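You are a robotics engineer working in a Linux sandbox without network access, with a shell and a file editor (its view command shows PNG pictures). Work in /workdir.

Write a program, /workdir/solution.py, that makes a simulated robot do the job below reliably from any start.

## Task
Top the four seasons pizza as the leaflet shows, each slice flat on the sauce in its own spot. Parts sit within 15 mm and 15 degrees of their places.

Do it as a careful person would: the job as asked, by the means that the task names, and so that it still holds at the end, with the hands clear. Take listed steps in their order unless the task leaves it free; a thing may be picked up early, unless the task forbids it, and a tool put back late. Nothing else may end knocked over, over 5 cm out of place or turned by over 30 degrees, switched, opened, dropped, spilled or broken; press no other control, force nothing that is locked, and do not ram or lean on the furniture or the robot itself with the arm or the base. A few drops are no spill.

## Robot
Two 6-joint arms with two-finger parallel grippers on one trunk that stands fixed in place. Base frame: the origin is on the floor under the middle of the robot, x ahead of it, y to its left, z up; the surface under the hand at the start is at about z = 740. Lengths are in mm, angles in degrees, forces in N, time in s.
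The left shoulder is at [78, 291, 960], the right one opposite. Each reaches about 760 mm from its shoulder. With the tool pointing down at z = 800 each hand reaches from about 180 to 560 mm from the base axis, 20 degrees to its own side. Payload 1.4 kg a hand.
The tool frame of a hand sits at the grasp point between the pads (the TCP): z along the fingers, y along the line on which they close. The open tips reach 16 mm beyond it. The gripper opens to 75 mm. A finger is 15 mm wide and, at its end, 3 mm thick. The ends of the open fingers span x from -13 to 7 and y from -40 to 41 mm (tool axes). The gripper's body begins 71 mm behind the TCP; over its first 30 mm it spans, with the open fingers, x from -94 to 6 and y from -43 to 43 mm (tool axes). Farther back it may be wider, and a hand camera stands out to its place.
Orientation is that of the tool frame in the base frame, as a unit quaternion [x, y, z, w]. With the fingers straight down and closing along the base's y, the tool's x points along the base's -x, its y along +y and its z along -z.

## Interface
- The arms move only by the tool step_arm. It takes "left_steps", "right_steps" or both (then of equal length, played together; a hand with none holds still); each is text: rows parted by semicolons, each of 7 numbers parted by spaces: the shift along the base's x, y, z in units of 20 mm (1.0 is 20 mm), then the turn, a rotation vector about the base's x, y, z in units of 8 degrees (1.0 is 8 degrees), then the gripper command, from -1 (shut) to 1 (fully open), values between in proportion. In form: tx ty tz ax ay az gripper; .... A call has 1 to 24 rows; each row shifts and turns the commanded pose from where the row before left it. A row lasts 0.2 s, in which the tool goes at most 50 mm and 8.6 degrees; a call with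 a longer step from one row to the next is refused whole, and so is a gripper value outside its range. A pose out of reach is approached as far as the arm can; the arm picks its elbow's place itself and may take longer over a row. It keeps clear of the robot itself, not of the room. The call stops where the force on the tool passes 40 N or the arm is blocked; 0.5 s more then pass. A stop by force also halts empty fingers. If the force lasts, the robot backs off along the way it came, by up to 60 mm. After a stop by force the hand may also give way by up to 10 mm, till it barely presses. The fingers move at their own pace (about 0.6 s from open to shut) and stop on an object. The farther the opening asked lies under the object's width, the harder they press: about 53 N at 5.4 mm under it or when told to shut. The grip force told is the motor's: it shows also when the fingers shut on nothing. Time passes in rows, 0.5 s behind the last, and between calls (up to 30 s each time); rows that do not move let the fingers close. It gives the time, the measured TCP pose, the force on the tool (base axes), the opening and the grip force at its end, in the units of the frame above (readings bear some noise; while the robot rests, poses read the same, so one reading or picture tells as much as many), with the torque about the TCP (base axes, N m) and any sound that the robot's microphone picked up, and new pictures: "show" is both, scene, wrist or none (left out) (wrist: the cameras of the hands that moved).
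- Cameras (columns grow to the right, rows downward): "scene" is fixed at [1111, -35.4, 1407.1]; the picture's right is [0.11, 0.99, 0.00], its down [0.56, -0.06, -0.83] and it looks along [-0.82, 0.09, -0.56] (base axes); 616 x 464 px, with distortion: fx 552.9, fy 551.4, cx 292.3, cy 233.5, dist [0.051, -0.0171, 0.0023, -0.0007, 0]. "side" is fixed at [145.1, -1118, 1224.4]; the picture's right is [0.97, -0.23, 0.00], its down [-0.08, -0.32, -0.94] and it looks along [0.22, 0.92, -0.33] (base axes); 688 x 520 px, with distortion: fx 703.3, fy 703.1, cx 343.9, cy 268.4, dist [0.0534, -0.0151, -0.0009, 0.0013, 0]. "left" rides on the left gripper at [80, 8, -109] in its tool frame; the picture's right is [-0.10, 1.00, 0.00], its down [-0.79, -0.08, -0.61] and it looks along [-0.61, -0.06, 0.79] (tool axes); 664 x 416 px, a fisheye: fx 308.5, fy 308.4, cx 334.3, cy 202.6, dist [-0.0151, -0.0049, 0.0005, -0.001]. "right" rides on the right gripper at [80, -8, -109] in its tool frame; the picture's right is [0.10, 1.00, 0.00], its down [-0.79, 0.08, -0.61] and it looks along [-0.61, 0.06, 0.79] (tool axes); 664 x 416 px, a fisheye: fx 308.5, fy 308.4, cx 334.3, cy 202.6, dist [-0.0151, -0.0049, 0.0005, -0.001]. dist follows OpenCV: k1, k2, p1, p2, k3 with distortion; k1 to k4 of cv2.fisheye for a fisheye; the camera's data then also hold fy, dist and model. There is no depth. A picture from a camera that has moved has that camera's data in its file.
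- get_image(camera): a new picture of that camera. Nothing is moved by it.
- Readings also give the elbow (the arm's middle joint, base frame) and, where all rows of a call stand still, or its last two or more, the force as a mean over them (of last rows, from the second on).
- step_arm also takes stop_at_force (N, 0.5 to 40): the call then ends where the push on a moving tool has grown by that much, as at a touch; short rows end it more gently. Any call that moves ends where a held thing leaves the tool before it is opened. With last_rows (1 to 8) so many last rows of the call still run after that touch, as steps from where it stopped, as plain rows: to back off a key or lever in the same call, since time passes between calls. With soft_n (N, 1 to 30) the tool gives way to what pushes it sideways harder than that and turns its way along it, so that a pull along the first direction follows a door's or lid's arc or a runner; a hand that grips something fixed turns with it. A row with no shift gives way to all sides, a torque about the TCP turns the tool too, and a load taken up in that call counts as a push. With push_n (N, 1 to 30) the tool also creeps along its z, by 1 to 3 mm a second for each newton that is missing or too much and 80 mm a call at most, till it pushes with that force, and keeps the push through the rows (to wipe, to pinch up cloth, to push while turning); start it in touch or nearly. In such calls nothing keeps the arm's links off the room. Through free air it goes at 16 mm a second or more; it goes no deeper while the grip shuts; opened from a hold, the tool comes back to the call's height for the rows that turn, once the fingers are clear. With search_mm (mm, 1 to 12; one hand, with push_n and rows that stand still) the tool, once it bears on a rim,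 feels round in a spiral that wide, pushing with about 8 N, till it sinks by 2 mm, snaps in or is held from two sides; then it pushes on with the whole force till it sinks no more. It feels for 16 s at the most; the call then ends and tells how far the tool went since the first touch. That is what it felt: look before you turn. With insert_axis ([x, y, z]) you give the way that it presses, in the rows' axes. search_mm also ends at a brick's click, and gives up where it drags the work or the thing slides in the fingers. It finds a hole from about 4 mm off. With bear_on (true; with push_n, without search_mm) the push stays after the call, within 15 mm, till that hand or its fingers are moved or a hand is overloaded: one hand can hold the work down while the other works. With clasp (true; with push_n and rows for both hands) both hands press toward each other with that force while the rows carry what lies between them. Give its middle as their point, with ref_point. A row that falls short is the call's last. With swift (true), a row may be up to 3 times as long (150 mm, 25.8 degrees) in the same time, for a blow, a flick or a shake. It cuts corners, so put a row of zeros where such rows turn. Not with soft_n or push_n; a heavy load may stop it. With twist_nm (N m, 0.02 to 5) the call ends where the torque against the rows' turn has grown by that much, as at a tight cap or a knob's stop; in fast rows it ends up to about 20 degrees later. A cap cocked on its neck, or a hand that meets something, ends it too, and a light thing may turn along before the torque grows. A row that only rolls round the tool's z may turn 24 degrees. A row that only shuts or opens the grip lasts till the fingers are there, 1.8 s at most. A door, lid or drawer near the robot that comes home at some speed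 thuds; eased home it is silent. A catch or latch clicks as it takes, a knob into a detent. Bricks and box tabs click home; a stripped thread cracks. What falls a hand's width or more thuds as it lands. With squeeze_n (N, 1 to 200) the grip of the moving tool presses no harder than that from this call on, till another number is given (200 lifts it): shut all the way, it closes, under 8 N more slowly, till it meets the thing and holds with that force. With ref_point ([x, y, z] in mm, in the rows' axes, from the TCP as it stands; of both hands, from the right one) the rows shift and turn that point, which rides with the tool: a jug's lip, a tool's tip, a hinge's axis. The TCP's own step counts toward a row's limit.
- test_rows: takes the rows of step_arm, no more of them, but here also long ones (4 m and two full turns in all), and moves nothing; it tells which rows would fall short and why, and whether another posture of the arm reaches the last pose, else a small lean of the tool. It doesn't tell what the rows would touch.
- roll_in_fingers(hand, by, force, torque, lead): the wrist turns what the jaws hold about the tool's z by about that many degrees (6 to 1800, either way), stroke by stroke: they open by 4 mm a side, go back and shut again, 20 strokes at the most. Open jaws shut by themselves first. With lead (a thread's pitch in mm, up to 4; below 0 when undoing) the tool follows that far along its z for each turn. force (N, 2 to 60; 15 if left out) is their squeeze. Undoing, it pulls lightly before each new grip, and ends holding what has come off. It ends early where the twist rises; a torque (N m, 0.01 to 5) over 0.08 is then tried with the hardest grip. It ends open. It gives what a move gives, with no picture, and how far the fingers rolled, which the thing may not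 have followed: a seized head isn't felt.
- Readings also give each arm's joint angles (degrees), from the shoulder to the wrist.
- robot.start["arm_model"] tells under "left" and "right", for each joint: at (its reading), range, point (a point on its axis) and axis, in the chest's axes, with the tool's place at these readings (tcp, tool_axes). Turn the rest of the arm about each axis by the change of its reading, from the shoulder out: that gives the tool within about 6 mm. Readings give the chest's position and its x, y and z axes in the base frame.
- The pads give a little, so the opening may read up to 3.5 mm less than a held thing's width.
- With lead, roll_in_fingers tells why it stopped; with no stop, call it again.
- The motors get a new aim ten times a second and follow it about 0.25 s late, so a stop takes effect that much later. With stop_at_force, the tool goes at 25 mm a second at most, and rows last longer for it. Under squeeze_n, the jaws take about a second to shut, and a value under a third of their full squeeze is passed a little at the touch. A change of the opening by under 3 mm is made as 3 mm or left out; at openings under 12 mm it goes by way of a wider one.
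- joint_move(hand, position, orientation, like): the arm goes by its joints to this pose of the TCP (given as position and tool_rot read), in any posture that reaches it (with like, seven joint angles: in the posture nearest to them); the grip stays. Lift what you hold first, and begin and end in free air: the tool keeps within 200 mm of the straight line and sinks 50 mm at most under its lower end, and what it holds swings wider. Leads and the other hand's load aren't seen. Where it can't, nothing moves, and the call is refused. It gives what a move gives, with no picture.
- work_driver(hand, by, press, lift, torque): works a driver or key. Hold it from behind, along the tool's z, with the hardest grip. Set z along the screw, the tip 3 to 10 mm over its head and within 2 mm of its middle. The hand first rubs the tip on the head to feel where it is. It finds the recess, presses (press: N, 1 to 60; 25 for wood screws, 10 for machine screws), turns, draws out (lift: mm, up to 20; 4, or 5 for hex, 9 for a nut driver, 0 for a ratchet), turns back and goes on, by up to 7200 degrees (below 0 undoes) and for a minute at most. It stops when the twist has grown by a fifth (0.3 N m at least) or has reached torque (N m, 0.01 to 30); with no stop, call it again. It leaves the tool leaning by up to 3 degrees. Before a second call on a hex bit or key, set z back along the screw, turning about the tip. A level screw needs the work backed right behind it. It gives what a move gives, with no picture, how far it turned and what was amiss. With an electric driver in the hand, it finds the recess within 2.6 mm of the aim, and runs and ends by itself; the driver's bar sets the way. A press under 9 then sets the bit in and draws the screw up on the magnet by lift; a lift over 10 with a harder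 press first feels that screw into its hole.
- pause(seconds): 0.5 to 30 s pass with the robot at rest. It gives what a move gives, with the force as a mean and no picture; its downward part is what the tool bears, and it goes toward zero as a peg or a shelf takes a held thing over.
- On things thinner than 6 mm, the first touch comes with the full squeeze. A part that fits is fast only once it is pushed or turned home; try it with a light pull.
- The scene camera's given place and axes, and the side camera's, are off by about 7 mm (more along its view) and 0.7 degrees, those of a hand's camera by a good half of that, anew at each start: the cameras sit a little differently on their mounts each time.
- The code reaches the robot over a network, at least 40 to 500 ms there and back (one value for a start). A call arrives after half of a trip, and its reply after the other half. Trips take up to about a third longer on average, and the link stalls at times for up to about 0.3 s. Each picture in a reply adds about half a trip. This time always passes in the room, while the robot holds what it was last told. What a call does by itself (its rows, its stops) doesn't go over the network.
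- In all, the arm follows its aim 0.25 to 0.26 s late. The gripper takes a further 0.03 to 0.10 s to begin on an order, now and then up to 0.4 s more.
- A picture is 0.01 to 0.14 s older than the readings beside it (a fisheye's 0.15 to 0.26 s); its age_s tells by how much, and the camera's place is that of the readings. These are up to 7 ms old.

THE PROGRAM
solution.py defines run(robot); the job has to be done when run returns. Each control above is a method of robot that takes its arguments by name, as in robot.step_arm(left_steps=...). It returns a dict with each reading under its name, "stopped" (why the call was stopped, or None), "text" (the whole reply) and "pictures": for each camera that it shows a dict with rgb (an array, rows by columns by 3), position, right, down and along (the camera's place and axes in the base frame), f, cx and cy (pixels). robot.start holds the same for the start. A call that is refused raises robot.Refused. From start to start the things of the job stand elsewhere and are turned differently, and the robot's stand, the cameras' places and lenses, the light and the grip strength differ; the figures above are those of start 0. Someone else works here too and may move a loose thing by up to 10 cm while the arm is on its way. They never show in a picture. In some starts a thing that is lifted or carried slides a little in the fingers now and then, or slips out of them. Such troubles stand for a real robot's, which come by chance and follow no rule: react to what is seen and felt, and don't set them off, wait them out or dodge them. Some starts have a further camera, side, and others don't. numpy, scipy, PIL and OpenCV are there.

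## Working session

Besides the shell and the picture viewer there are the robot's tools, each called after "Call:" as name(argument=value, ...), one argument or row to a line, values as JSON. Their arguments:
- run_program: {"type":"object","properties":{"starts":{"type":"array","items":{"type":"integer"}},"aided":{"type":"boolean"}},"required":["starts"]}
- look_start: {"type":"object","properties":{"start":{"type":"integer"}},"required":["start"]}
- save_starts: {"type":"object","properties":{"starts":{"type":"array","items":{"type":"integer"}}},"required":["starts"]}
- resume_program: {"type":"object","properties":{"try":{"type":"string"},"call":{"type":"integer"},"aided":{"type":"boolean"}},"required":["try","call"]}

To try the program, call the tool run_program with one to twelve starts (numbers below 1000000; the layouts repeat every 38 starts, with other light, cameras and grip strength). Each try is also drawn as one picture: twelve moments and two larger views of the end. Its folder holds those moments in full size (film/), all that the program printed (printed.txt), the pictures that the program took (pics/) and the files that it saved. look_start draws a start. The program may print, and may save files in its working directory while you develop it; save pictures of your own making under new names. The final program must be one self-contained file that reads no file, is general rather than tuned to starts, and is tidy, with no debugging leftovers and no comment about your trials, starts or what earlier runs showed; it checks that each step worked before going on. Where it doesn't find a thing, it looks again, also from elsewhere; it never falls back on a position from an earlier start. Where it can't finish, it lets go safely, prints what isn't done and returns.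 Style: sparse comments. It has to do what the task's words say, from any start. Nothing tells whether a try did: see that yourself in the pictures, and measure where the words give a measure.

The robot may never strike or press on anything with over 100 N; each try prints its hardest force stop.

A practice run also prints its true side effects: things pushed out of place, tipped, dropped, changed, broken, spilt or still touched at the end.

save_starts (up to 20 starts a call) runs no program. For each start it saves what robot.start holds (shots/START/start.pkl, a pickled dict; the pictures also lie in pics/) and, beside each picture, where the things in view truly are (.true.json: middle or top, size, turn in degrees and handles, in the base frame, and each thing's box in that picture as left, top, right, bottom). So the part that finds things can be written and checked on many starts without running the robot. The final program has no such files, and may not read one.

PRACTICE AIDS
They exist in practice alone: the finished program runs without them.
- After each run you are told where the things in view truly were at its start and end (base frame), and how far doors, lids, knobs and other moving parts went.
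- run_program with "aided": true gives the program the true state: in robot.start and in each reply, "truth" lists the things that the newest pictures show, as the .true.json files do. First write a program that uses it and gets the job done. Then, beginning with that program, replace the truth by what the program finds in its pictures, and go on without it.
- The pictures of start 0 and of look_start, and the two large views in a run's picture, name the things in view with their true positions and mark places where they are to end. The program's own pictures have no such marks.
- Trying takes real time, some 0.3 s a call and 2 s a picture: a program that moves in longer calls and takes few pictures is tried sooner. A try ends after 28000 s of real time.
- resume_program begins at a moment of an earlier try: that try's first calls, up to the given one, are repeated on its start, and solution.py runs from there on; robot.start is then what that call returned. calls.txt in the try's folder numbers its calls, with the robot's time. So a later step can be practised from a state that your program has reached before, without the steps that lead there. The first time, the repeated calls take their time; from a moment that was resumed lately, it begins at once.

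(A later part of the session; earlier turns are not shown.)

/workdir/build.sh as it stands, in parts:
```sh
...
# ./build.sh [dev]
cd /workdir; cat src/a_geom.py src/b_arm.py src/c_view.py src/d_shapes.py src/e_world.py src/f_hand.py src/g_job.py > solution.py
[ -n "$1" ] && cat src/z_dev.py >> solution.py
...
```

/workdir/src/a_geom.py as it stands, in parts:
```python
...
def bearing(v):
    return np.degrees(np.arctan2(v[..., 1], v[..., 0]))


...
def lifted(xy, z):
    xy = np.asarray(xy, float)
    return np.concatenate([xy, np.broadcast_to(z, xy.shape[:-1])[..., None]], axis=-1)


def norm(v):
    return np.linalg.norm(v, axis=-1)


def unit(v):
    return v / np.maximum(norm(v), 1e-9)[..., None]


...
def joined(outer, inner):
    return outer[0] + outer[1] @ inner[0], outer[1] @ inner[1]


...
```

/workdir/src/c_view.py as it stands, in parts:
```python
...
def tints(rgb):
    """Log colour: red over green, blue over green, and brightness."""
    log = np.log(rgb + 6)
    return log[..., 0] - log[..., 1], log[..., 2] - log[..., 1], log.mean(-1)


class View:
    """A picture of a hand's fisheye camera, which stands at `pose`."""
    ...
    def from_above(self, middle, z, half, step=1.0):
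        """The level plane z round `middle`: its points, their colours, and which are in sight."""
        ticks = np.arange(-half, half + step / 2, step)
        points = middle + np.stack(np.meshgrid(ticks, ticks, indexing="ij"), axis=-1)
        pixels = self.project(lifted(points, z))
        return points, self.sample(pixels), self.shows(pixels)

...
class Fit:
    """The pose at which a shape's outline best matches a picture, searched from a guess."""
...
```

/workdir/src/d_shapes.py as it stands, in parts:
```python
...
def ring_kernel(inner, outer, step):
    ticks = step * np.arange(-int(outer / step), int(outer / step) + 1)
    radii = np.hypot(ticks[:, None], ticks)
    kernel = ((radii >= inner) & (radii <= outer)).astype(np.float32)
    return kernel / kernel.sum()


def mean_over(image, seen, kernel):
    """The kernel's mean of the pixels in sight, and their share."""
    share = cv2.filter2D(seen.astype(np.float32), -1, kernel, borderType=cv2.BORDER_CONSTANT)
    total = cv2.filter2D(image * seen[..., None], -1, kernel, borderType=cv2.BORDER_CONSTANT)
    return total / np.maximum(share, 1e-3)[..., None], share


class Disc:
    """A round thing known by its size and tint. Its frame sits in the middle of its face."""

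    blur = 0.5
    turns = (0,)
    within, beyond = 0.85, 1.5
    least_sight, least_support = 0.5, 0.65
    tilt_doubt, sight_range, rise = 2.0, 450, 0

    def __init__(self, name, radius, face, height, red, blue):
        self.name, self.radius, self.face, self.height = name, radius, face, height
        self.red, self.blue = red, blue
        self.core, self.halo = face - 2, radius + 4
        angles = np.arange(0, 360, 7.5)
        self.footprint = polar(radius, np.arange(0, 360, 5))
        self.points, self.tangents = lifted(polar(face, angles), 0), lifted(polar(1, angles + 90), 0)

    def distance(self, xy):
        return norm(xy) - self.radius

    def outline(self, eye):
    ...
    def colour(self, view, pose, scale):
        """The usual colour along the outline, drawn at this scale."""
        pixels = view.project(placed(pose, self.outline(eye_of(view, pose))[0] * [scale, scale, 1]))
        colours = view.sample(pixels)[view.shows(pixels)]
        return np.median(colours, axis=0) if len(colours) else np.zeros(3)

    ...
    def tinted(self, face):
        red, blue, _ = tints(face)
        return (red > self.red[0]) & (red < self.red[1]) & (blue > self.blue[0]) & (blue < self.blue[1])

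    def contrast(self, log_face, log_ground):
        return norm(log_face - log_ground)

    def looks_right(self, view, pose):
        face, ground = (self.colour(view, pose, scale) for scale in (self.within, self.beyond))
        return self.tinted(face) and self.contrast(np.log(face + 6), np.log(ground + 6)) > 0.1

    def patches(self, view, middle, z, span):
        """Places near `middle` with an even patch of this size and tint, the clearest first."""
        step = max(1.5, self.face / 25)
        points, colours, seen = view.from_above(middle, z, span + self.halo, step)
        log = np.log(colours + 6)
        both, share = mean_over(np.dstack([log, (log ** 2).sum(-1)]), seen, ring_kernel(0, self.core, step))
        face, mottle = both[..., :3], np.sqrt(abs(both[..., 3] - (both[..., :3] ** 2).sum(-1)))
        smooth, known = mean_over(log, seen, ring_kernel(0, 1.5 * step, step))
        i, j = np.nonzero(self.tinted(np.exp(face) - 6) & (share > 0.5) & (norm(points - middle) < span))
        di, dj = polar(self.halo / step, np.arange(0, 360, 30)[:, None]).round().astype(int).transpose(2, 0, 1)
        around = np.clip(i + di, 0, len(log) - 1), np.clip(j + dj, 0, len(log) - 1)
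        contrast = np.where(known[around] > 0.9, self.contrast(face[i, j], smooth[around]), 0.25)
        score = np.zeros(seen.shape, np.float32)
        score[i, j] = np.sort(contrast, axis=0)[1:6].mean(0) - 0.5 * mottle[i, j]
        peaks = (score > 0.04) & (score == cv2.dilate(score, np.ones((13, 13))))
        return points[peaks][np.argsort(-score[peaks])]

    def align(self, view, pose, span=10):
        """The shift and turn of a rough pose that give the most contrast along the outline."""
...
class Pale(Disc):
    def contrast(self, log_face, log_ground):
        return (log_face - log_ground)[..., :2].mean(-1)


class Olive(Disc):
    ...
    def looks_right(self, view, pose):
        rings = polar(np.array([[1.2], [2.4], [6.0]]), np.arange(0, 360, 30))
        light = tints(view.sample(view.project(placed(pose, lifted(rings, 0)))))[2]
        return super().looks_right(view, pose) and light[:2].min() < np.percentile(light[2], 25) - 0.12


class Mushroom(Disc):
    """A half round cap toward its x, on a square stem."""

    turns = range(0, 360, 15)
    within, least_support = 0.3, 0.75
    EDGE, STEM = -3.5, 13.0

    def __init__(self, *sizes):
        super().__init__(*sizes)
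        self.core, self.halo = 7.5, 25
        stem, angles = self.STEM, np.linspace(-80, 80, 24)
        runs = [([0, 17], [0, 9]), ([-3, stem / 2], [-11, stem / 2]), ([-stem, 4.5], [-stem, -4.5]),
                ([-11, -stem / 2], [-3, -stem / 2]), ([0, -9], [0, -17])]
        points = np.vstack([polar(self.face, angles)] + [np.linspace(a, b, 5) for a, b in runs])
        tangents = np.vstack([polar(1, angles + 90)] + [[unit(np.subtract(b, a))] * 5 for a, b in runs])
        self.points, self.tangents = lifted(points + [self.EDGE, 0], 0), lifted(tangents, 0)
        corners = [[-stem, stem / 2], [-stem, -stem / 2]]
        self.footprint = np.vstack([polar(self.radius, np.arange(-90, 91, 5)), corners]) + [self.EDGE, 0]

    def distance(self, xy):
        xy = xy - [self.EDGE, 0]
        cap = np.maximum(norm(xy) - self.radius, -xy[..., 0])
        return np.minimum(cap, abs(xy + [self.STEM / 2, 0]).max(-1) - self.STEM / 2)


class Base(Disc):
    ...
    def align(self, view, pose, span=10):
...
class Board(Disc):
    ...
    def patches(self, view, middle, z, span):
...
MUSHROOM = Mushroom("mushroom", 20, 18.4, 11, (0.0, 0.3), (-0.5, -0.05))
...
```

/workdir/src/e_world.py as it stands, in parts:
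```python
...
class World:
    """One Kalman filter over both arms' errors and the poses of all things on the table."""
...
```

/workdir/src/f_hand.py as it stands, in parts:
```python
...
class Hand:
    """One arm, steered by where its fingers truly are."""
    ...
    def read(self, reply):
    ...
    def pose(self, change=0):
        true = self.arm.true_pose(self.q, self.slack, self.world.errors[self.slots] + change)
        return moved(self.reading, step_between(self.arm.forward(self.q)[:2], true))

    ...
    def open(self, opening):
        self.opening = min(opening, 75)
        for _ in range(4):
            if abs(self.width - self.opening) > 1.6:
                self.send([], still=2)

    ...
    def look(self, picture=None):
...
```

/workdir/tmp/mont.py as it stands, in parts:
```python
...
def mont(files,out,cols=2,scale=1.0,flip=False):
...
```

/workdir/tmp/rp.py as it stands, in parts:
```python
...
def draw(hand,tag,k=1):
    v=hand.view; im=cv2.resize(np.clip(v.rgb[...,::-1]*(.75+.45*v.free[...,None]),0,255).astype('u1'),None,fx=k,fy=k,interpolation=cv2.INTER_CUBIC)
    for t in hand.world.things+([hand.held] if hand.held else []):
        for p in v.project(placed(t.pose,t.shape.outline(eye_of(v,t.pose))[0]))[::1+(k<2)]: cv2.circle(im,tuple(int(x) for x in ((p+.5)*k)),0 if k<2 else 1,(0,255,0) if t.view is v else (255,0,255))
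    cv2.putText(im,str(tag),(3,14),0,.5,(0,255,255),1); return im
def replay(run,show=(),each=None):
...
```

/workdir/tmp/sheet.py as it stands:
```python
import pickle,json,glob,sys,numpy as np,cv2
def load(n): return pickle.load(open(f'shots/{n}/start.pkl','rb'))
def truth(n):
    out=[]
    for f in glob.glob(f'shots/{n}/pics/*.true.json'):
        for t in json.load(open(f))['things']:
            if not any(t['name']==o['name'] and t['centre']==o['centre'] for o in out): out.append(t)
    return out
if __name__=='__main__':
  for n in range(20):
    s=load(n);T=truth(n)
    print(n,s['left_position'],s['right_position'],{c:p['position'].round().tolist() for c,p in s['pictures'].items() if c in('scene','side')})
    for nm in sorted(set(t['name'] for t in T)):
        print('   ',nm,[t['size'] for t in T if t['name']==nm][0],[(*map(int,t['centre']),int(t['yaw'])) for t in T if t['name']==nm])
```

```bash
cd /workdir; cat tmp/rp.py tmp/t6.py tmp/t4.py tmp/survey_only.py tmp/mont.py; ls runs/010_start0 runs/010_start0/pics; cat runs/010_start0/trace.txt
```

```text
"""perception replay: rp.py RUN [indices to draw...]"""
import sys,pickle,time; sys.path.insert(0,'tmp')
from mont import mont
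exec(''.join(open(f'src/{f}.py').read() for f in('a_geom','b_arm','c_view','d_shapes','e_world','f_hand','g_job','z_dev')))
np.set_printoptions(linewidth=200,suppress=True,precision=2)
def draw(hand,tag,k=1):
    v=hand.view; im=cv2.resize(np.clip(v.rgb[...,::-1]*(.75+.45*v.free[...,None]),0,255).astype('u1'),None,fx=k,fy=k,interpolation=cv2.INTER_CUBIC)
    for t in hand.world.things+([hand.held] if hand.held else []):
        for p in v.project(placed(t.pose,t.shape.outline(eye_of(v,t.pose))[0]))[::1+(k<2)]: cv2.circle(im,tuple(int(x) for x in ((p+.5)*k)),0 if k<2 else 1,(0,255,0) if t.view is v else (255,0,255))
    cv2.putText(im,str(tag),(3,14),0,.5,(0,255,255),1); return im
def replay(run,show=(),each=None):
    L=pickle.load(open(f'runs/{run}/log.pkl','rb')); _log.clear(); _lines.clear()
    class Rb: start=L[0][2]
    job=Job(Rb); H={h.side:h for h in job.hands}; ims=[]; _log.append(L[0])
    for i,(name,kw,r) in list(enumerate(L))[1:]:
        _log.append((name,kw,r))
        if name=='step_arm': H['left' if 'left_steps' in kw else 'right'].read(r)
        elif kw.get('camera') in H:
            h=H[kw['camera']]; h.look(r['pictures'][h.side])
            if i in show: ims.append(draw(h,i))
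            if each: each(i,h,r)
    return job,ims
if __name__=='__main__':
    t0=time.time(); job,ims=replay(sys.argv[1],list(map(int,sys.argv[2:]))); print('\n'.join(_lines),time.time()-t0)
    if ims: mont(ims,'tmp/a.png',2)
import sys,pickle,time; sys.path.insert(0,'tmp')
from sheet import load,truth
exec(''.join(open(f'src/{f}.py').read() for f in('a_geom','b_arm','c_view','d_shapes','e_world','f_hand')))
np.set_printoptions(linewidth=200,suppress=True,precision=1)
class Rb: pass
for n in map(int,sys.argv[1:]):
    r=Rb(); r.start=load(n); T=truth(n); w=World(); H=[Hand(r,s,w) for s in('left','right')]; t0=time.time()
    for h in H: h.look(r.start['pictures'][h.side])
    out=[]
    for t in w.things:
        c=[x for x in T if t.shape.name in x['name'] and not(t.shape is BOARD and 'pizza' not in x['name'])]
        if not c: out.append(t.shape.name[:3]+'?'); continue
        x=min(c,key=lambda x:norm(t.xy-x['centre'][:2])); d=norm(t.xy-x['centre'][:2])
        out.append(t.shape.name[:3]+('%.0f'%d if d<30 else '!!%s'%t.pose[0])+('/%.0f'%wrap(t.yaw-x['yaw']) if t.shape is BASE else ''))
    print(n,'%.1fs'%(time.time()-t0),*out)
import sys,pickle,time; sys.path.insert(0,'tmp')
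exec(''.join(open(f'src/{f}.py').read() for f in('a_geom','b_arm','c_view','d_shapes')))
np.set_printoptions(linewidth=200,suppress=True,precision=2)
P=pickle.load(open('tmp/poses.pkl','rb'))
K={'mozz':MOZZARELLA,'toma':TOMATO,'mush':MUSHROOM,'cour':COURGETTE,'oliv':OLIVE,'pizz':BASE,'roun':BOARD}
for n in(0,5,14):
    L=pickle.load(open(f'runs/006_start{n}/log.pkl','rb')); S={k:[] for k in K}; M={k:0 for k in K}; t0=time.time()
    T={(t['name'],tuple(t['centre'])):t for r in L for t in r.get('truth',[])}.values()
    pz=[np.array(t['centre'],float) for t in T if t['name'][:4]=='pizz'][0]
    for (i,h),pose in P[n].items():
        v=View(L[i]['pictures'][h],pose[:2]); A=Arm(L[0],h); pic=L[i]['pictures'][h]
        R=Rotation.from_quat(L[i][h+'_tool_rot']).as_matrix(); cam=(pic['position'],Rotation.from_matrix(np.array([pic['right'],pic['down'],pic['along']]).T).as_matrix()); nom=joined(inverted((np.array(L[i][h+'_position']),R)),cam)
        f=Fingers(L[i][h+'_width']).locate(View(pic,nom)); v.cover_gripper(joined(v.pose,joined(inverted(nom),f.pose)),L[i][h+'_width'])
        for t in sorted(T,key=lambda t:t['name'][:4]=='roun'):
            k=t['name'][:4]
            if k not in K: continue
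            s=K[k]; z={'pizz':761,'roun':753}.get(k,t['foot_top_z'][1]); X=lifted(t['centre'][:2],z)
            if k=='roun': v.cover(lifted(np.vstack([BASE.footprint+pz[:2]]*2),np.repeat([753,770],48)),3)
            if v.shows(v.project(X+s.points)).mean()<(.8 if s.face<30 else .4) or norm(X-v.pose[0])>400: continue
            f=next(s.search(v,X[:2]+[4,-3],z,25 if s.face<30 else 150),None)
            if f is None: M[k]+=1; continue
            d=f.pose[0]-X; u=unit(X-v.pose[0]); D=norm(X-v.pose[0]); c=s.colour(v,f.pose,s.within)
            S[k].append([d@u/D*100,norm(d-d@u*u),np.degrees(np.arccos(f.pose[1][2,2])),wrap(bearing(f.pose[1][:,0])-t['yaw']-(90 if k=='mush' else 0)),f.support,*tints(c)[:2]])
    print(n,round(time.time()-t0))
    for k in K:
        a=np.array(S[k]); 
        if len(a): print(' ',k,len(a),'miss',M[k],'mean',a.mean(0),'sd',a.std(0)[:5],'min',a.min(0)[4:],'max',a.max(0)[5:])
        else: print(' ',k,'miss',M[k])
def _survey(robot):
    job = Job(robot)
    for hand in job.hands:
        for x, y, z, pitch in ((280, 260, 870, 0), (420, 300, 860, 8), (520, 330, 850, 20)):
            job.look_from(hand, [x, y * hand.outward, z, 0, pitch])
    if job.world.base: job.find_base(job.world.base.xy, job.nearest_hands(job.world.base.xy))
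_run = _survey
import sys,cv2,numpy as np
def mont(files,out,cols=2,scale=1.0,flip=False):
    ims=[]
    for f in files:
        im=cv2.imread(f) if isinstance(f,str) else f
        if flip: im=im[::-1,::-1]
        im=cv2.resize(im,None,fx=scale,fy=scale,interpolation=cv2.INTER_CUBIC if scale>1 else cv2.INTER_AREA)
        if isinstance(f,str): cv2.putText(im,f.split('/')[-1][:-4],(3,14),0,0.5,(0,255,255),1)
        ims.append(im)
    H=max(i.shape[0] for i in ims);W=max(i.shape[1] for i in ims)
    ims=[np.pad(i,((0,H-i.shape[0]),(0,W-i.shape[1]),(0,0))) for i in ims]
    while len(ims)%cols: ims.append(ims[0]*0)
    cv2.imwrite(out,np.vstack([np.hstack(ims[i:i+cols]) for i in range(0,len(ims),cols)]))
if __name__=='__main__':
    mont(sys.argv[4:],sys.argv[1],int(sys.argv[2]),float(sys.argv[3]))
runs/010_start0:
calls.txt
film
film.png
log.pkl
pics
printed.txt
solution.py
trace.txt

runs/010_start0/pics:
000_left.json
000_left.png
000_right.json
000_right.png
000_scene.json
000_scene.png
000_side.json
000_side.png
004_left.json
004_left.png
006_left.json
006_left.png
009_left.json
009_left.png
014_right.json
014_right.png
017_right.json
017_right.png
019_right.json
019_right.png
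020_scene.json
020_scene.png
3 look () -> None L bas(-1,-4,0,-2) tom(14,-2,-1) tom(13,1,2) mus(9,-8,-0,-3) +1
5 look () -> None L bas(7,-3,0,-1) tom(9,-3,-0) mus(9,-4,-0,-1) tom(10,-3,-2) mus(9,-4,0,-1) boa +1
7 look () -> None L mus(8,-4,-0,-1) tom(9,-3,-1) boa +1
12 forget_base () -> None  +0
11 look () -> None R bas(25,-12,0,62) cou(-1,-8,0) cou(-2,-15,-0) cou(-1,-21,-0) oli(5,-17,0) oli(5,-5,0) oli(6,-9,0) oli(5,-13,-0) +1
14 forget_base () -> None  +0
13 look () -> None R cou(4,-10,-0) cou(4,-12,0) oli(5,-11,0) oli(6,-9,-0) oli(5,-10,0) +1
15 look () -> None R cou(5,-12,-0) moz(6,-11,0) +1
FAIL 286z-17 311z-17 282z-17 273z-17 257z-17/-50 280z-17/-50 226z-17/-50 295z-17 259z-17 268z-17 267z-17 304z-17 272z-17 239z-17 yaw -46
```

View /workdir/start0/pics/000_scene.png

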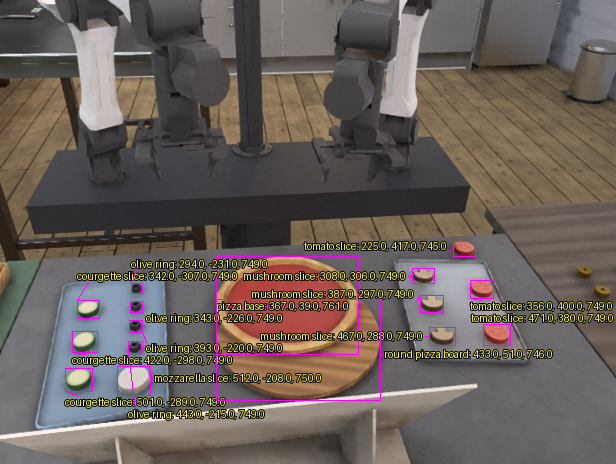

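```bash
cd /workdir; sed -i 's/np.repeat(\[753,770\],48)/np.repeat([753,770],72)/' tmp/t4.py; cat > tmp/t7.py <<'E'
import sys; sys.path.insert(0,'tmp'); sys.argv=sys.argv[:1]
exec(open('tmp/rp.py').read().split("if __name__")[0])
def each(i,h,r):
    if i not in (3,5): return
    v=h.view; ahead=v.pose[0][:2]+160*unit(v.pose[1][:2,2]); s=MUSHROOM
    P=s.patches(v,ahead,755,380); print(i,P[:12].round().tolist())
    for t in r['truth']:
        if 'mush' in t['name']:
            X=lifted(t['centre'][:2],755)+[9,-4,0]; pose=s.align(v,(X,np.eye(3)))
            f=Fit(v,s,pose,(8,8,8,5,5,15)); print(t['centre'],t['yaw'],f.pose[0],bearing(f.pose[1][:,0]),f.sight,f.support,s.looks_right(v,f.pose),s.colour(v,f.pose,.3),s.colour(v,f.pose,1.5),tints(s.colour(v,f.pose,.3)))
job,ims=replay('010_start0',[3,5,11,13],each); mont(ims,'tmp/a.png',2)
E
rm -f tmp/a.png; python3 tmp/t7.py; python3 tmp/t4.py
```

```text
3 [[466.0, 268.0], [331.0, 592.0], [388.0, 588.0], [468.0, 294.0], [387.0, 280.0], [456.0, 282.0], [253.0, 91.0], [270.0, 84.0], [265.0, -24.0], [274.0, 120.0], [256.0, 61.0], [325.0, 156.0]]
[308.0, 306.0, 749.0] -96.0 [316.82 303.99 756.07] -8.861614168643408 1.0 1.0 True [159.64 140.81 118.41] [134.16 139.44 145.06] (np.float32(0.120714664), np.float32(-0.16557693), np.float32(4.974176))
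[387.0, 297.0, 749.0] -96.0 [396.1  292.11 755.98] -8.814548490727164 1.0 1.0 True [165.21 145.   121.81] [130.48 135.43 142.57] (np.float32(0.12563372), np.float32(-0.16671515), np.float32(5.003586))
[467.0, 288.0, 749.0] -96.0 [478.06 280.3  753.28] -9.266354463802914 1.0 1.0 True [163.46 142.47 119.41] [130.44 134.62 142.83] (np.float32(0.1322422), np.float32(-0.16877699), np.float32(4.988196))
5 [[373.0, 144.0], [358.0, 167.0], [468.0, 297.0], [465.0, 273.0], [450.0, -84.0], [426.0, 132.0], [441.0, 125.0], [429.0, 191.0], [417.0, 189.0], [456.0, 287.0], [445.0, 191.0], [402.0, 188.0]]
[308.0, 306.0, 749.0] -96.0 [307. 292. 755.] 0.0 0.0 0.0 False [0. 0. 0.] [0. 0. 0.] (np.float64(0.0), np.float64(0.0), np.float64(1.7917594692280552))
[387.0, 297.0, 749.0] -96.0 [395.93 293.39 755.38] -7.535079859628376 1.0 1.0 True [160.22 140.78 118.59] [109.93 113.34 118.92] (np.float32(0.12436104), np.float32(-0.16388512), np.float32(4.975769))
[467.0, 288.0, 749.0] -96.0 [475.04 283.9  755.59] -6.916321916382366 1.0 1.0 True [148.86 129.12 108.35] [113.77 117.29 124.72] (np.float32(0.13634205), np.float32(-0.16690588), np.float32(4.896013))
0 5
  mozz 15 miss 0 mean [-0.26  0.89  1.01 84.    0.97  0.03 -0.04] sd [0.57 0.29 0.72 0.03 0.03] min [ 0.9   0.02 -0.05] max [ 0.04 -0.02]
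  toma 22 miss 0 mean [   0.15    0.39    1.05 -103.78    0.99    0.72   -0.18] sd [ 0.83  0.15  0.85 52.62  0.02] min [ 0.96  0.46 -0.41] max [ 0.98 -0.05]
  mush 22 miss 7 mean [ 0.59  0.35  1.09 -0.65  0.99  0.12 -0.17] sd [0.53 0.2  0.68 0.57 0.01] min [ 0.96  0.1  -0.19] max [ 0.13 -0.16]
  cour 23 miss 0 mean [ 0.5   0.58  1.56 84.01  0.99 -0.04 -0.32] sd [0.73 0.44 1.   0.05 0.02] min [ 0.94 -0.05 -0.41] max [-0.03 -0.19]
  oliv 48 miss 0 mean [-1.04  0.93  2.32 84.01  0.89 -0.02  0.13] sd [1.17 0.58 1.53 0.39 0.1 ] min [ 0.58 -0.1   0.09] max [0.12 0.18]
  pizz 25 miss 1 mean [ 0.4   1.59  0.57 -5.09  1.    0.78 -0.09] sd [ 2.11  2.4   0.66 37.44  0.02] min [ 0.9   0.43 -0.27] max [ 0.89 -0.  ]
  roun 9 miss 0 mean [  0.02   0.85   0.26 102.     0.95   0.27  -0.29] sd [0.7  0.52 0.17 0.   0.08] min [ 0.8   0.24 -0.33] max [ 0.3  -0.23]
5 6
  mozz 18 miss 0 mean [-0.25  0.47  1.26 88.01  0.96  0.02 -0.02] sd [1.23 0.26 1.21 0.12 0.05] min [ 0.85  0.01 -0.03] max [ 0.02 -0.01]
  toma 17 miss 2 mean [ 0.33  0.58  1.13 25.57  0.98  0.63 -0.13] sd [  1.03   0.32   1.68 108.91   0.03] min [ 0.88  0.49 -0.39] max [ 0.87 -0.06]
  mush 25 miss 7 mean [ 0.56  0.38  1.44 -0.48  0.99  0.11 -0.16] sd [0.8  0.21 0.45 0.63 0.01] min [ 0.98  0.07 -0.17] max [ 0.13 -0.14]
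  cour 28 miss 0 mean [ 0.    0.42  1.56 88.03  0.99 -0.05 -0.29] sd [1.1  0.24 0.9  0.08 0.01] min [ 0.96 -0.07 -0.39] max [-0.03 -0.21]
  oliv 47 miss 1 mean [-0.77  0.65  2.33 88.05  0.85 -0.03  0.14] sd [1.22 0.37 1.62 0.56 0.11] min [ 0.62 -0.12  0.09] max [0.09 0.18]
  pizz 30 miss 12 mean [ 3.65 13.25  1.38 -2.16  0.95  0.7  -0.07] sd [10.3  39.02  2.63 32.57  0.12] min [ 0.56  0.43 -0.19] max [ 0.86 -0.02]
  roun 7 miss 0 mean [-0.86  2.31  0.46 97.    0.95  0.25 -0.27] sd [1.26 1.64 0.29 0.   0.07] min [ 0.81  0.23 -0.29] max [ 0.28 -0.24]
14 5
  mozz 17 miss 0 mean [ 0.14  0.55  0.95 81.99  0.97  0.02 -0.01] sd [0.79 0.19 0.9  0.04 0.03] min [ 0.92  0.   -0.03] max [0.03 0.  ]
  toma 14 miss 0 mean [ -0.07   0.55   0.66 -59.86   1.     0.79  -0.25] sd [ 0.47  0.24  0.64 78.81  0.  ] min [ 1.    0.59 -0.39] max [ 0.93 -0.09]
  mush 24 miss 9 mean [ 0.23  0.31  1.12 -0.09  0.99  0.11 -0.17] sd [0.64 0.31 0.69 0.61 0.01] min [ 0.96  0.1  -0.18] max [ 0.12 -0.16]
  cour 19 miss 0 mean [ 0.11  0.36  1.8  82.02  1.   -0.07 -0.28] sd [0.57 0.18 0.64 0.05 0.01] min [ 0.96 -0.09 -0.37] max [-0.05 -0.23]
  oliv 43 miss 1 mean [-0.59  0.69  2.22 81.91  0.86 -0.04  0.16] sd [1.02 0.33 1.33 1.07 0.1 ] min [ 0.6  -0.1   0.12] max [0.03 0.21]
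  pizz 27 miss 0 mean [ 0.4   2.23  0.68  7.67  0.99  0.71 -0.06] sd [ 2.13  2.31  0.62 20.84  0.02] min [ 0.87  0.41 -0.17] max [ 0.85 -0.01]
  roun 2 miss 0 mean [-0.91  3.74  0.63 81.    0.81  0.25 -0.31] sd [1.34 2.85 0.14 0.   0.09] min [ 0.71  0.25 -0.31] max [ 0.26 -0.3 ]
```

```bash
cd /workdir; cat > tmp/t7.py <<'E'
import sys; sys.path.insert(0,'tmp'); sys.argv=sys.argv[:1]
exec(open('tmp/rp.py').read().split("if __name__")[0])
out=[]
def each(i,h,r):
    if i not in (3,5): return
    v=h.view; p,c,s=v.from_above(np.array([390,320.]),755,140,.5); out.append((c*(.6+.4*s[...,None]))[::-1,::-1,::-1].clip(0,255).astype('u1'))
job,ims=replay('010_start0',[3,5],each); mont(out+ims,'tmp/a.png',2)
E
rm -f tmp/a.png; python3 tmp/t7.py
```

```text
(no output)
```

View /workdir/tmp/a.png

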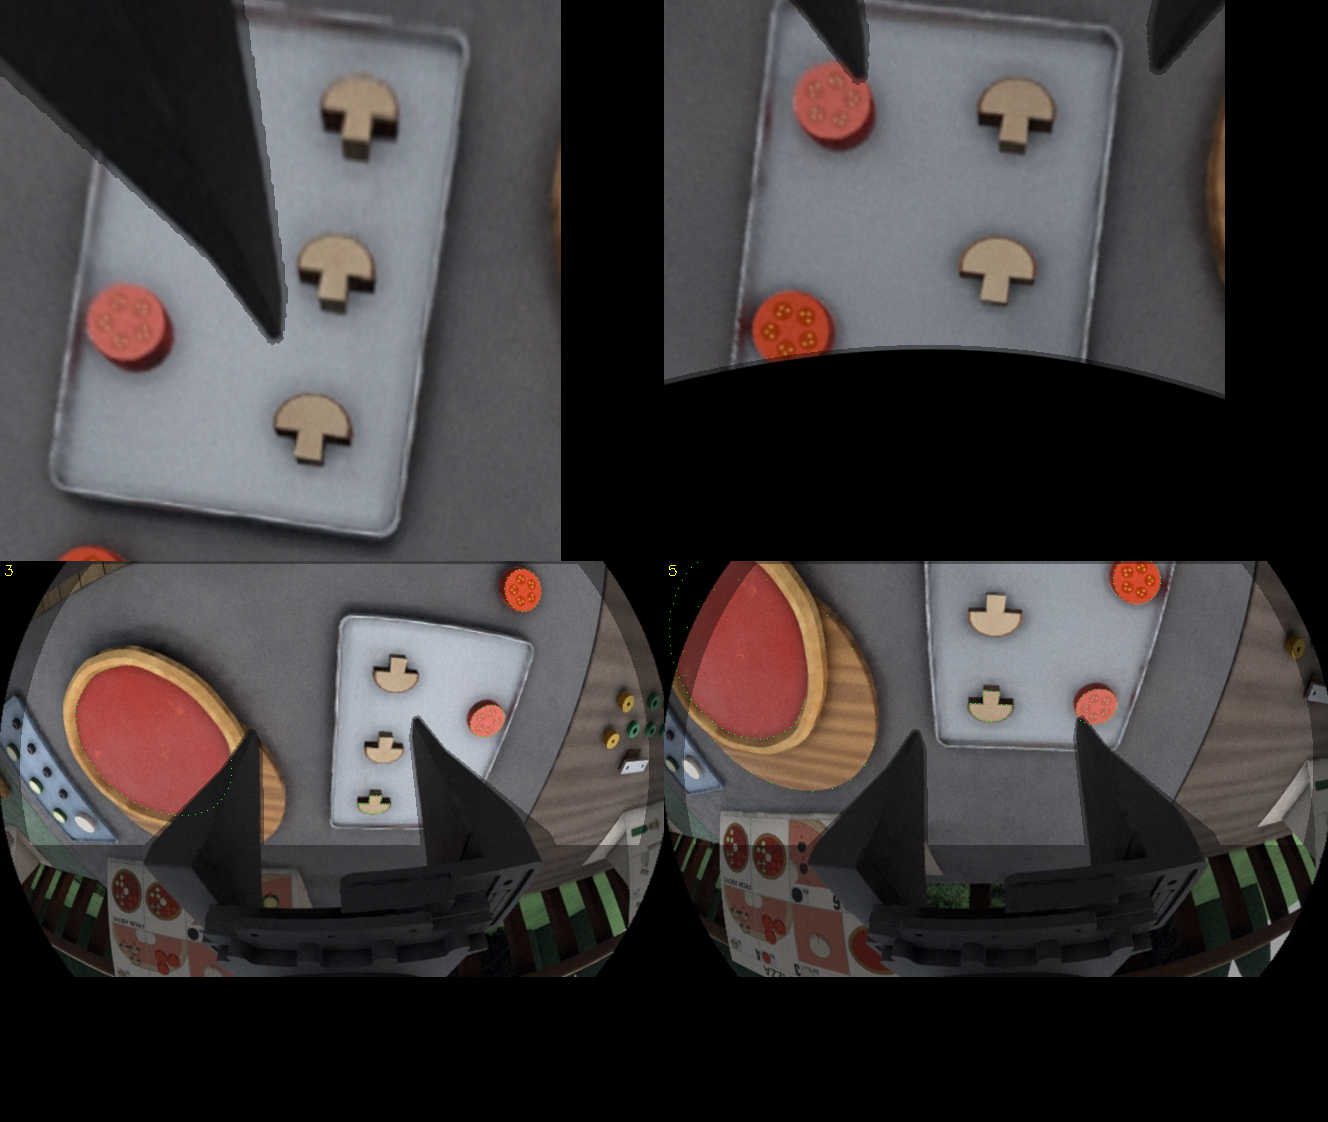

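```bash
cd /workdir; python3 - <<'E'
import re
s=open('src/d_shapes.py').read()
s=s.replace("""    tilt_doubt, sight_range, rise = 2.0, 450, 0
""","""    tilt_doubt, sight_range, rise, evenness = 2.0, 450, 0, 0.5
""")
s=s.replace("- 0.5 * mottle[i, j]","- self.evenness * mottle[i, j]")
s=s.replace("""    within, least_support = 0.3, 0.75
""","""    within, least_support, evenness = 0.3, 0.75, 0
""")
s=s.replace("""        self.core, self.halo = 7.5, 25
""","""        self.core, self.halo = 11, 27
""")
s=s.replace("""    def distance(self, xy):
        xy = xy - [self.EDGE, 0]
""","""    def contrast(self, log_face, log_ground):
        return abs((log_face - log_ground) @ np.array([1, 0, -1]))

    def distance(self, xy):
        xy = xy - [self.EDGE, 0]
""")
open('src/d_shapes.py','w').write(s)
E
python3 tmp/t4.py | grep -E "mush|^[0-9]"; python3 tmp/rp.py 010_start0; python3 tmp/t6.py $(seq 0 39) 2>&1 | tail -60
```

```text
0 4
  mush 28 miss 1 mean [ 0.5   0.33  1.01 -0.64  0.99  0.12 -0.17] sd [0.56 0.19 0.61 0.5  0.01] min [ 0.96  0.1  -0.19] max [ 0.13 -0.16]
5 4
  mush 32 miss 0 mean [ 0.53  0.38  1.42 -0.52  0.99  0.11 -0.16] sd [0.73 0.2  0.52 0.63 0.01] min [ 0.98  0.07 -0.17] max [ 0.13 -0.14]
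14 3
  mush 33 miss 0 mean [ 0.27  0.48  1.14 -0.13  0.99  0.11 -0.16] sd [0.65 0.86 0.68 0.53 0.01] min [ 0.96  0.08 -0.18] max [ 0.12 -0.13]
4 look () -> None L bas(-2,-5,0,-2) tom(13,-2,-2) tom(12,1,2) +0
6 look () -> None L bas(7,-3,0,-1) tom(9,-2,-0) tom(10,-2,-2) mus(8,-4,0,-1) mus(9,-3,0,-1) boa +0
8 look () -> None L tom(9,-3,-1) mus(8,-3,-0,-1) boa +0
12 look () -> None R bas(7,-6,0,-1) cou(0,-4,0) cou(-0,-6,-0) cou(0,-8,-0) oli(2,-3,0) oli(2,-6,-0) oli(3,-4,0) oli(2,-5,0) +0
14 look () -> None R bas(6,-5,0,-1) boa cou(3,-5,-0) cou(3,-6,0) oli(4,-5,0) oli(5,-4,0) oli(4,-5,0) +0
16 look () -> None R boa cou(4,-6,0) moz(5,-5,0) +0 5.839534044265747
0 2.8s bas6/-3 tom19 tom18 boa9 cou9 cou11 oli6 oli6 oli8 oli10
1 1.9s tom8 tom7 oli8
2 2.6s bas4/65 mus5 mus4 boa? cou17
3 2.4s tom5 oli!![210.1 204.5 755. ] bas5/0 cou7 cou8 cou7 oli7 oli6 boa?
4 2.8s bas7/1 tom10 tom13 oli3
5 2.9s bas11/-2 tom3 boa9 cou21 oli18 oli18 oli18 oli19
6 2.8s bas4/-1
7 2.6s bas5/0 cou2 oli2 oli3 oli3 boa?
8 2.0s tom4
9 2.8s bas5/1 tom7 boa? moz3 cou2 cou3 oli3 oli2 oli3 oli4
10 2.4s tom3 bas3/2 oli6 oli6 oli7
11 1.9s tom17
12 2.0s tom12
13 2.7s bas11/-2 tom5 boa? cou11 oli15 oli16
14 2.9s bas7/-1 tom4 tom4 boa6 cou7 oli5 oli6 oli5
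15 2.9s bas5/-2 tom9 tom5 boa? cou15 oli13 oli13 oli13
16 2.8s bas18/-1 tom6 boa15 oli24
17 2.1s tom5 tom3
18 2.0s tom10 cou3
19 2.1s tom8 oli!![289.7 247.8 755. ] oli!![ 397.7 -204.5  755. ]
20 2.7s bas7/-3 tom9
21 2.6s tom10 bas12/1 cou2 oli1 boa10
22 2.9s bas4/65 moz9 cou11 cou11 oli8 oli8 oli7 boa?
23 2.8s bas4/-2 tom13 tom13 mus!![ 406.7 -124.8  763.9] boa? cou7 oli6
24 3.0s bas8/-1 tom3 tom4 boa? cou17 oli16 oli13
25 2.2s tom11 oli10
26 3.0s bas12/-0 boa12
27 3.0s bas7/-0 tom7 cou6 oli6 oli6 oli5 boa6
28 2.9s bas13/-2 tom8 oli20
29 2.8s bas10/2 tom18 cou17 oli13 oli14 oli13 boa7
30 1.9s tom5 tom7 cou16 oli16
31 1.9s tom16 tom17 cou11
32 2.8s bas4/3 boa5 cou10 cou13 oli8 oli8 oli9 oli11
33 2.4s tom6 tom4 bas4/2 cou1 cou1 oli1 oli1 oli1 boa5
34 1.9s tom5 tom6 cou15
35 2.7s bas6/1 tom7 boa? cou3 cou2 oli3 oli3 oli3
36 2.0s tom10 cou20 oli22
37 2.3s bas2/-1 moz!![453.2 -35.4 765.4] tom3 tom4 tom3 mus!![447.9 -44.9 770.9] cou3 oli3 oli2 oli3 boa4
38 2.8s bas6/-3 tom17 tom18 boa? cou9 cou11 oli7 oli9 oli9 oli7
39 2.7s bas!![497.7 -40.9 768.4]/-94 tom6
```

```bash
cd /workdir; cat > tmp/t7.py <<'E'
import sys; sys.path.insert(0,'tmp'); sys.argv=sys.argv[:1]
exec(open('tmp/rp.py').read().split("if __name__")[0])
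def each(i,h,r):
    if i not in (3,5): return
    v=h.view; ahead=v.pose[0][:2]+160*unit(v.pose[1][:2,2]); s=MUSHROOM
    P=s.patches(v,ahead,755,380); print(i,len(P),P[:22].round().astype(int).tolist())
job,ims=replay('010_start0',[3,5,11,13],each)
E
python3 tmp/t7.py
```

```text
3 268 [[335, 588], [392, 585], [403, 618], [412, 608], [347, 590], [355, 615], [406, 591], [251, 62], [353, 602], [250, -4], [248, 435], [472, 284], [259, 407], [259, 422], [395, 288], [316, 303], [350, -109], [296, -82], [275, -61], [412, -106], [424, -103], [301, 137]]
5 44 [[383, 384], [385, 407], [473, 285], [400, 299], [404, 186], [368, 173], [454, -88], [358, 161], [464, 188], [400, 593], [572, 71], [569, 86], [566, 5], [574, 38], [485, -76], [572, 26], [505, 170], [563, 104], [544, 134], [533, -48], [545, -34], [511, -64]]
```

```bash
cd /workdir; python3 - <<'E'
s=open('src/d_shapes.py').read()
s=s.replace("""        i, j = np.nonzero(self.tinted(np.exp(face) - 6) & (share > 0.5) & (norm(points - middle) < span))
""","""        near = (norm(points - middle) < span) & (norm(points - view.pose[0][:2]) < 1.6 * (view.pose[0][2] - z))
        i, j = np.nonzero(self.tinted(np.exp(face) - 6) & (share > 0.5) & near)
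""")
s=s.replace("""        contrast = np.where(known[around] > 0.9, self.contrast(face[i, j], smooth[around]), 0.25)
        score = np.zeros(seen.shape, np.float32)
        score[i, j] = np.sort(contrast, axis=0)[1:6].mean(0) - self.evenness * mottle[i, j]
""","""        known = known[around] > 0.9
        contrast = np.sort(np.where(known, self.contrast(face[i, j], smooth[around]), 1), axis=0)
        score = np.zeros(seen.shape, np.float32)
        score[i, j] = (contrast[1:5].mean(0) - self.evenness * mottle[i, j]) * (known.sum(0) > 5)
""")
open('src/d_shapes.py','w').write(s)
E
python3 tmp/t7.py; cat > tmp/t8.py <<'E'
import sys,pickle,time; sys.path.insert(0,'tmp')
from sheet import load,truth
exec(open('tmp/rp.py').read().split("if __name__")[0])
class Rb: pass
ims=[]
for n,side in [a.split(':') for a in sys.argv[1:]]:
    r=Rb(); r.start=load(int(n)); w=World(); h=Hand(r,{'l':'left','r':'right'}[side],w); h.look(r.start['pictures'][h.side]); ims.append(draw(h,n+side))
    print(n,[(t.shape.name[:4],t.pose[0].round().tolist(),round(t.fit.support,2),round(t.fit.sight,2)) for t in w.things])
mont(ims,'tmp/a.png',2)
E
rm -f tmp/a.png; python3 tmp/t8.py 37:l 37:r 23:r 19:l 19:r 39:r
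```

```text
3 33 [[217, 429], [496, 150], [410, 173], [335, 588], [392, 585], [320, 615], [338, 617], [355, 615], [347, 590], [353, 602], [248, 435], [251, 62], [472, 284], [250, -4], [464, 159], [259, 422], [448, 164], [259, 407], [395, 288], [316, 303], [161, 36], [461, 173]]
5 29 [[392, 590], [386, 392], [385, 407], [380, 380], [331, 159], [473, 285], [325, 147], [400, 299], [404, 186], [536, 146], [509, 171], [464, 188], [572, 72], [569, 86], [316, 129], [371, 146], [350, 524], [391, 153], [439, 134], [427, 138], [454, 117], [403, 149]]Traceback (most recent call last):
  File "/workdir/tmp/t8.py", line 7, in <module>
    r=Rb(); r.start=load(int(n)); w=World(); h=Hand(r,{'l':'left','r':'right'}[side],w); h.look(r.start['pictures'][h.side]); ims.append(draw(h,n+side))
                                                                                         ~~~~~~^^^^^^^^^^^^^^^^^^^^^^^^^^^^^
  File "<string>", line 1334, in g
  File "<string>", line 1338, in _errs
IndexError: list index out of range
```

View /workdir/tmp/a.png

```text
The path /workdir/tmp/a.png does not exist. Please provide a valid path.
```

```bash
cd /workdir; python3 - <<'E'
s=open('src/d_shapes.py').read()
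s=s.replace("""    tilt_doubt, sight_range, rise, evenness = 2.0, 450, 0, 0.5
""","""    tilt_doubt, sight_range, rise = 2.0, 450, 0
    channels = np.eye(3, dtype=np.float32)
""")
s=s.replace("- self.evenness * mottle[i, j]","- 0.5 * mottle[i, j]")
s=s.replace("""    within, least_support, evenness = 0.3, 0.75, 0
""","""    within, least_support = 0.3, 0.75
    channels = np.array([[1.5], [0], [-1.5]], np.float32)
""")
s=s.replace("""        self.core, self.halo = 11, 27
""","""        self.core, self.halo = 8, 26
""")
s=s.replace("""    def contrast(self, log_face, log_ground):
        return abs((log_face - log_ground) @ np.array([1, 0, -1]))

""","")
s=s.replace("return norm(log_face - log_ground)","return norm((log_face - log_ground) @ self.channels)")
s=s.replace("""        both, share = mean_over(np.dstack([log, (log ** 2).sum(-1)]), seen, ring_kernel(0, self.core, step))
        face, mottle = both[..., :3], np.sqrt(abs(both[..., 3] - (both[..., :3] ** 2).sum(-1)))
""","""        squares = norm(log @ self.channels) ** 2
        means, share = mean_over(np.dstack([log, squares]), seen, ring_kernel(0, self.core, step))
        face = means[..., :3]
        mottle = np.sqrt(abs(means[..., 3] - norm(face @ self.channels) ** 2))
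""")
s=s.replace("""        contrast = np.sort(np.where(known, self.contrast(face[i, j], smooth[around]), 1), axis=0)
        score = np.zeros(seen.shape, np.float32)
        score[i, j] = (contrast[1:5].mean(0) - 0.5 * mottle[i, j]) * (known.sum(0) > 5)
""","""        contrast = np.sort(np.where(known, self.contrast(face[i, j], smooth[around]), 0.25), axis=0)
        score = np.zeros(seen.shape, np.float32)
        score[i, j] = (contrast[1:6].mean(0) - 0.5 * mottle[i, j]) * (known.sum(0) > 5)
""")
open('src/d_shapes.py','w').write(s)
E
sed -i 's/T = _log\[-1\]\[2\].get(.truth.) or \[\]/T = _log and _log[-1][2].get("truth") or []/' src/z_dev.py
python3 tmp/t7.py;python3 tmp/t4.py | grep -E "mush|^[0-9]"; rm -f tmp/a.png; python3 tmp/t8.py 37:l 37:r 23:r 19:l 19:r 39:r
```

```text
3 39 [[477, 281], [402, 291], [318, 305], [255, 65], [269, 84], [357, 611], [249, 0], [255, -18], [255, 41], [299, -82], [332, 594], [279, -64], [350, 591], [318, -94], [396, 585], [287, 125], [330, 153], [504, 146], [428, 170], [467, 179], [410, 170], [162, 38]]
5 27 [[477, 284], [401, 293], [402, 185], [389, 181], [353, 149], [573, 65], [422, 190], [569, 88], [369, 145], [449, 190], [467, 187], [485, 181], [332, 134], [321, 131], [351, 524], [383, 383], [510, 166], [536, 143], [386, 403], [422, 175], [437, 134], [408, 610]]
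0 4
  mush 24 miss 5 mean [ 0.49  0.32  0.97 -0.55  0.99  0.12 -0.17] sd [0.54 0.2  0.59 0.33 0.01] min [ 0.96  0.1  -0.19] max [ 0.13 -0.16]
5 4
  mush 27 miss 5 mean [ 0.57  0.35  1.33 -0.46  0.99  0.11 -0.16] sd [0.65 0.13 0.51 0.46 0.01] min [ 0.98  0.07 -0.17] max [ 0.13 -0.14]
14 3
  mush 31 miss 2 mean [ 0.22  0.34  1.1  -0.16  0.99  0.11 -0.17] sd [0.61 0.31 0.69 0.5  0.01] min [ 0.96  0.08 -0.18] max [ 0.12 -0.15]
37 [('base', [331.0, -23.0, 761.0], np.float64(1.0), np.float64(0.97)), ('mozz', [449.0, -38.0, 765.0], np.float64(0.71), np.float64(0.85)), ('toma', [306.0, 369.0, 753.0], np.float64(0.98), np.float64(1.0)), ('toma', [230.0, 329.0, 753.0], np.float64(1.0), np.float64(0.77)), ('toma', [378.0, 357.0, 754.0], np.float64(0.94), np.float64(1.0))]
37 [('base', [332.0, -19.0, 761.0], np.float64(1.0), np.float64(0.95)), ('cour', [332.0, -308.0, 755.0], np.float64(1.0), np.float64(1.0)), ('oliv', [381.0, -221.0, 755.0], np.float64(0.71), np.float64(1.0)), ('oliv', [332.0, -228.0, 755.0], np.float64(0.73), np.float64(1.0)), ('boar', [355.0, 61.0, 753.0], np.float64(1.0), np.float64(0.48))]
23 [('cour', [381.0, -304.0, 755.0], np.float64(1.0), np.float64(1.0)), ('oliv', [345.0, -221.0, 755.0], np.float64(0.83), np.float64(1.0))]
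19 [('toma', [370.0, 301.0, 753.0], np.float64(1.0), np.float64(1.0)), ('oliv', [290.0, 248.0, 755.0], np.float64(0.58), np.float64(1.0))]
19 [('oliv', [398.0, -205.0, 755.0], np.float64(0.71), np.float64(1.0))]
39 []
```

View /workdir/tmp/a.png

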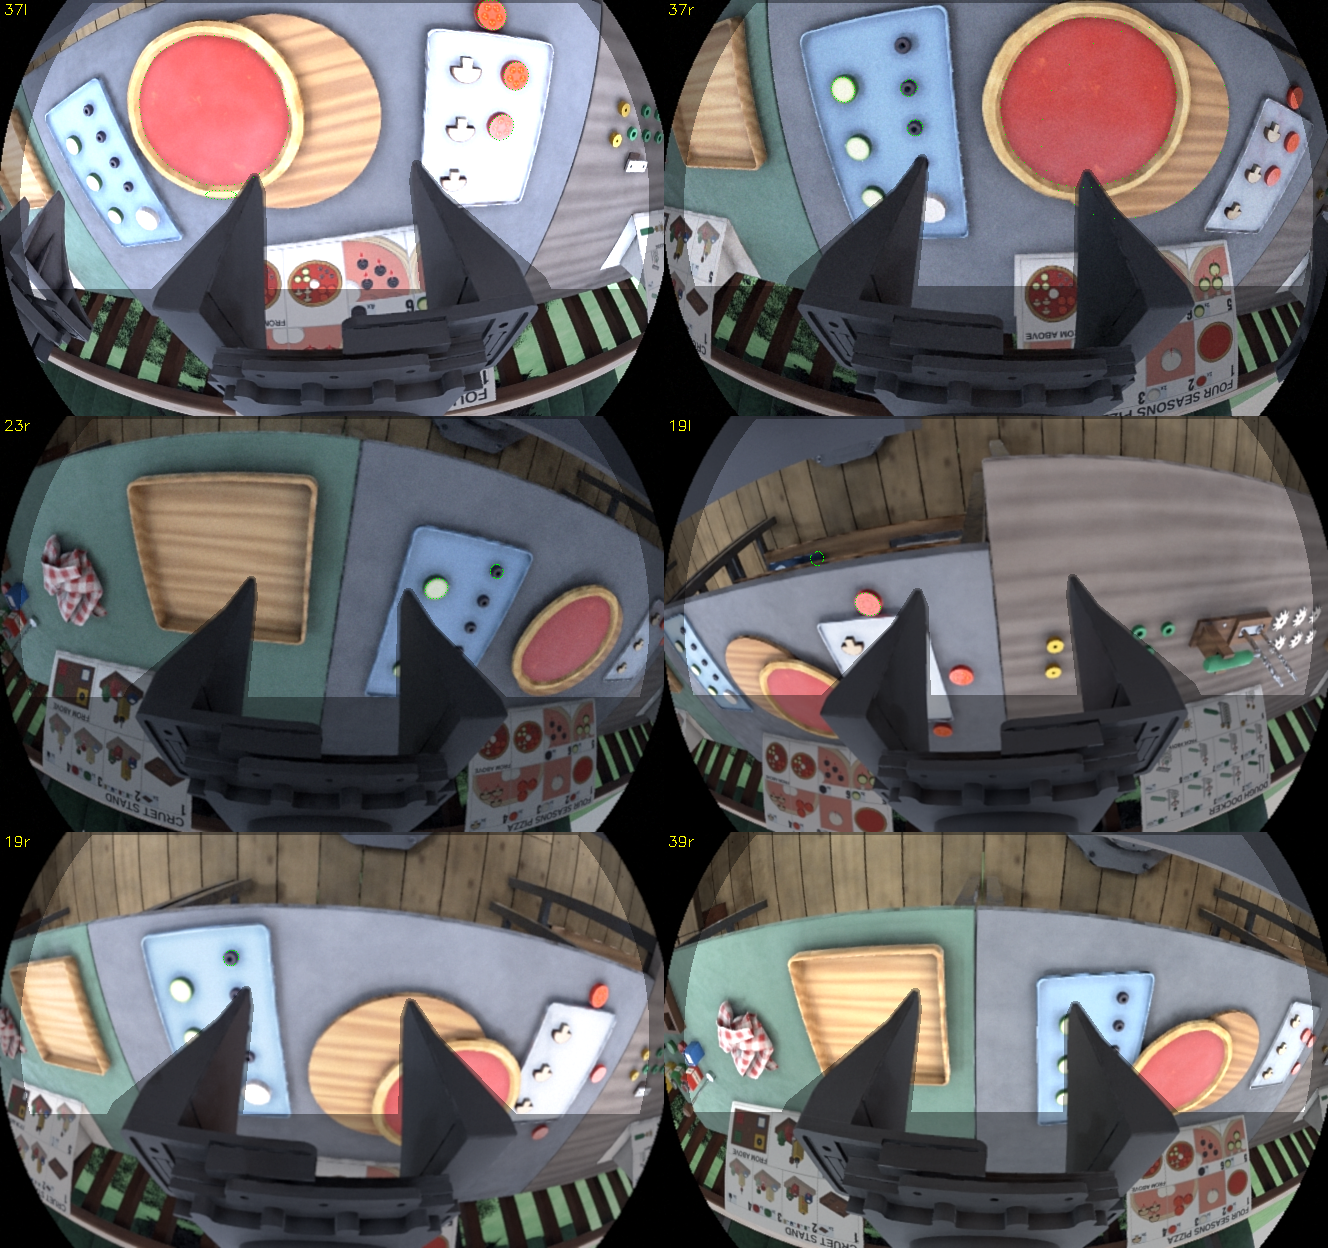

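```bash
cd /workdir; cat > tmp/t9.py <<'E'
import sys,pickle,time; sys.path.insert(0,'tmp')
from sheet import load,truth
exec(open('tmp/rp.py').read().split("if __name__")[0])
class Rb: pass
ims=[]; name,side=sys.argv[1:3]
for n in range(40):
    r=Rb(); r.start=load(n); w=World(); h=Hand(r,side,w); T=[t for t in truth(n) if name in t['name']]
    v=View(r.start['pictures'][side],joined(h.pose(),h.mount))
    c=np.mean([t['centre'][:2] for t in T],0)
    p,col,s=v.from_above(c,755,110,1.4); im=col[::-1,::-1,::-1].clip(0,255).astype('u1').copy(); cv2.putText(im,str(n),(3,14),0,.5,(0,0,255),1); ims.append(im)
mont(ims,'tmp/a.png',8)
E
rm -f tmp/a.png; python3 tmp/t9.py mush left
```

```text
(no output)
```

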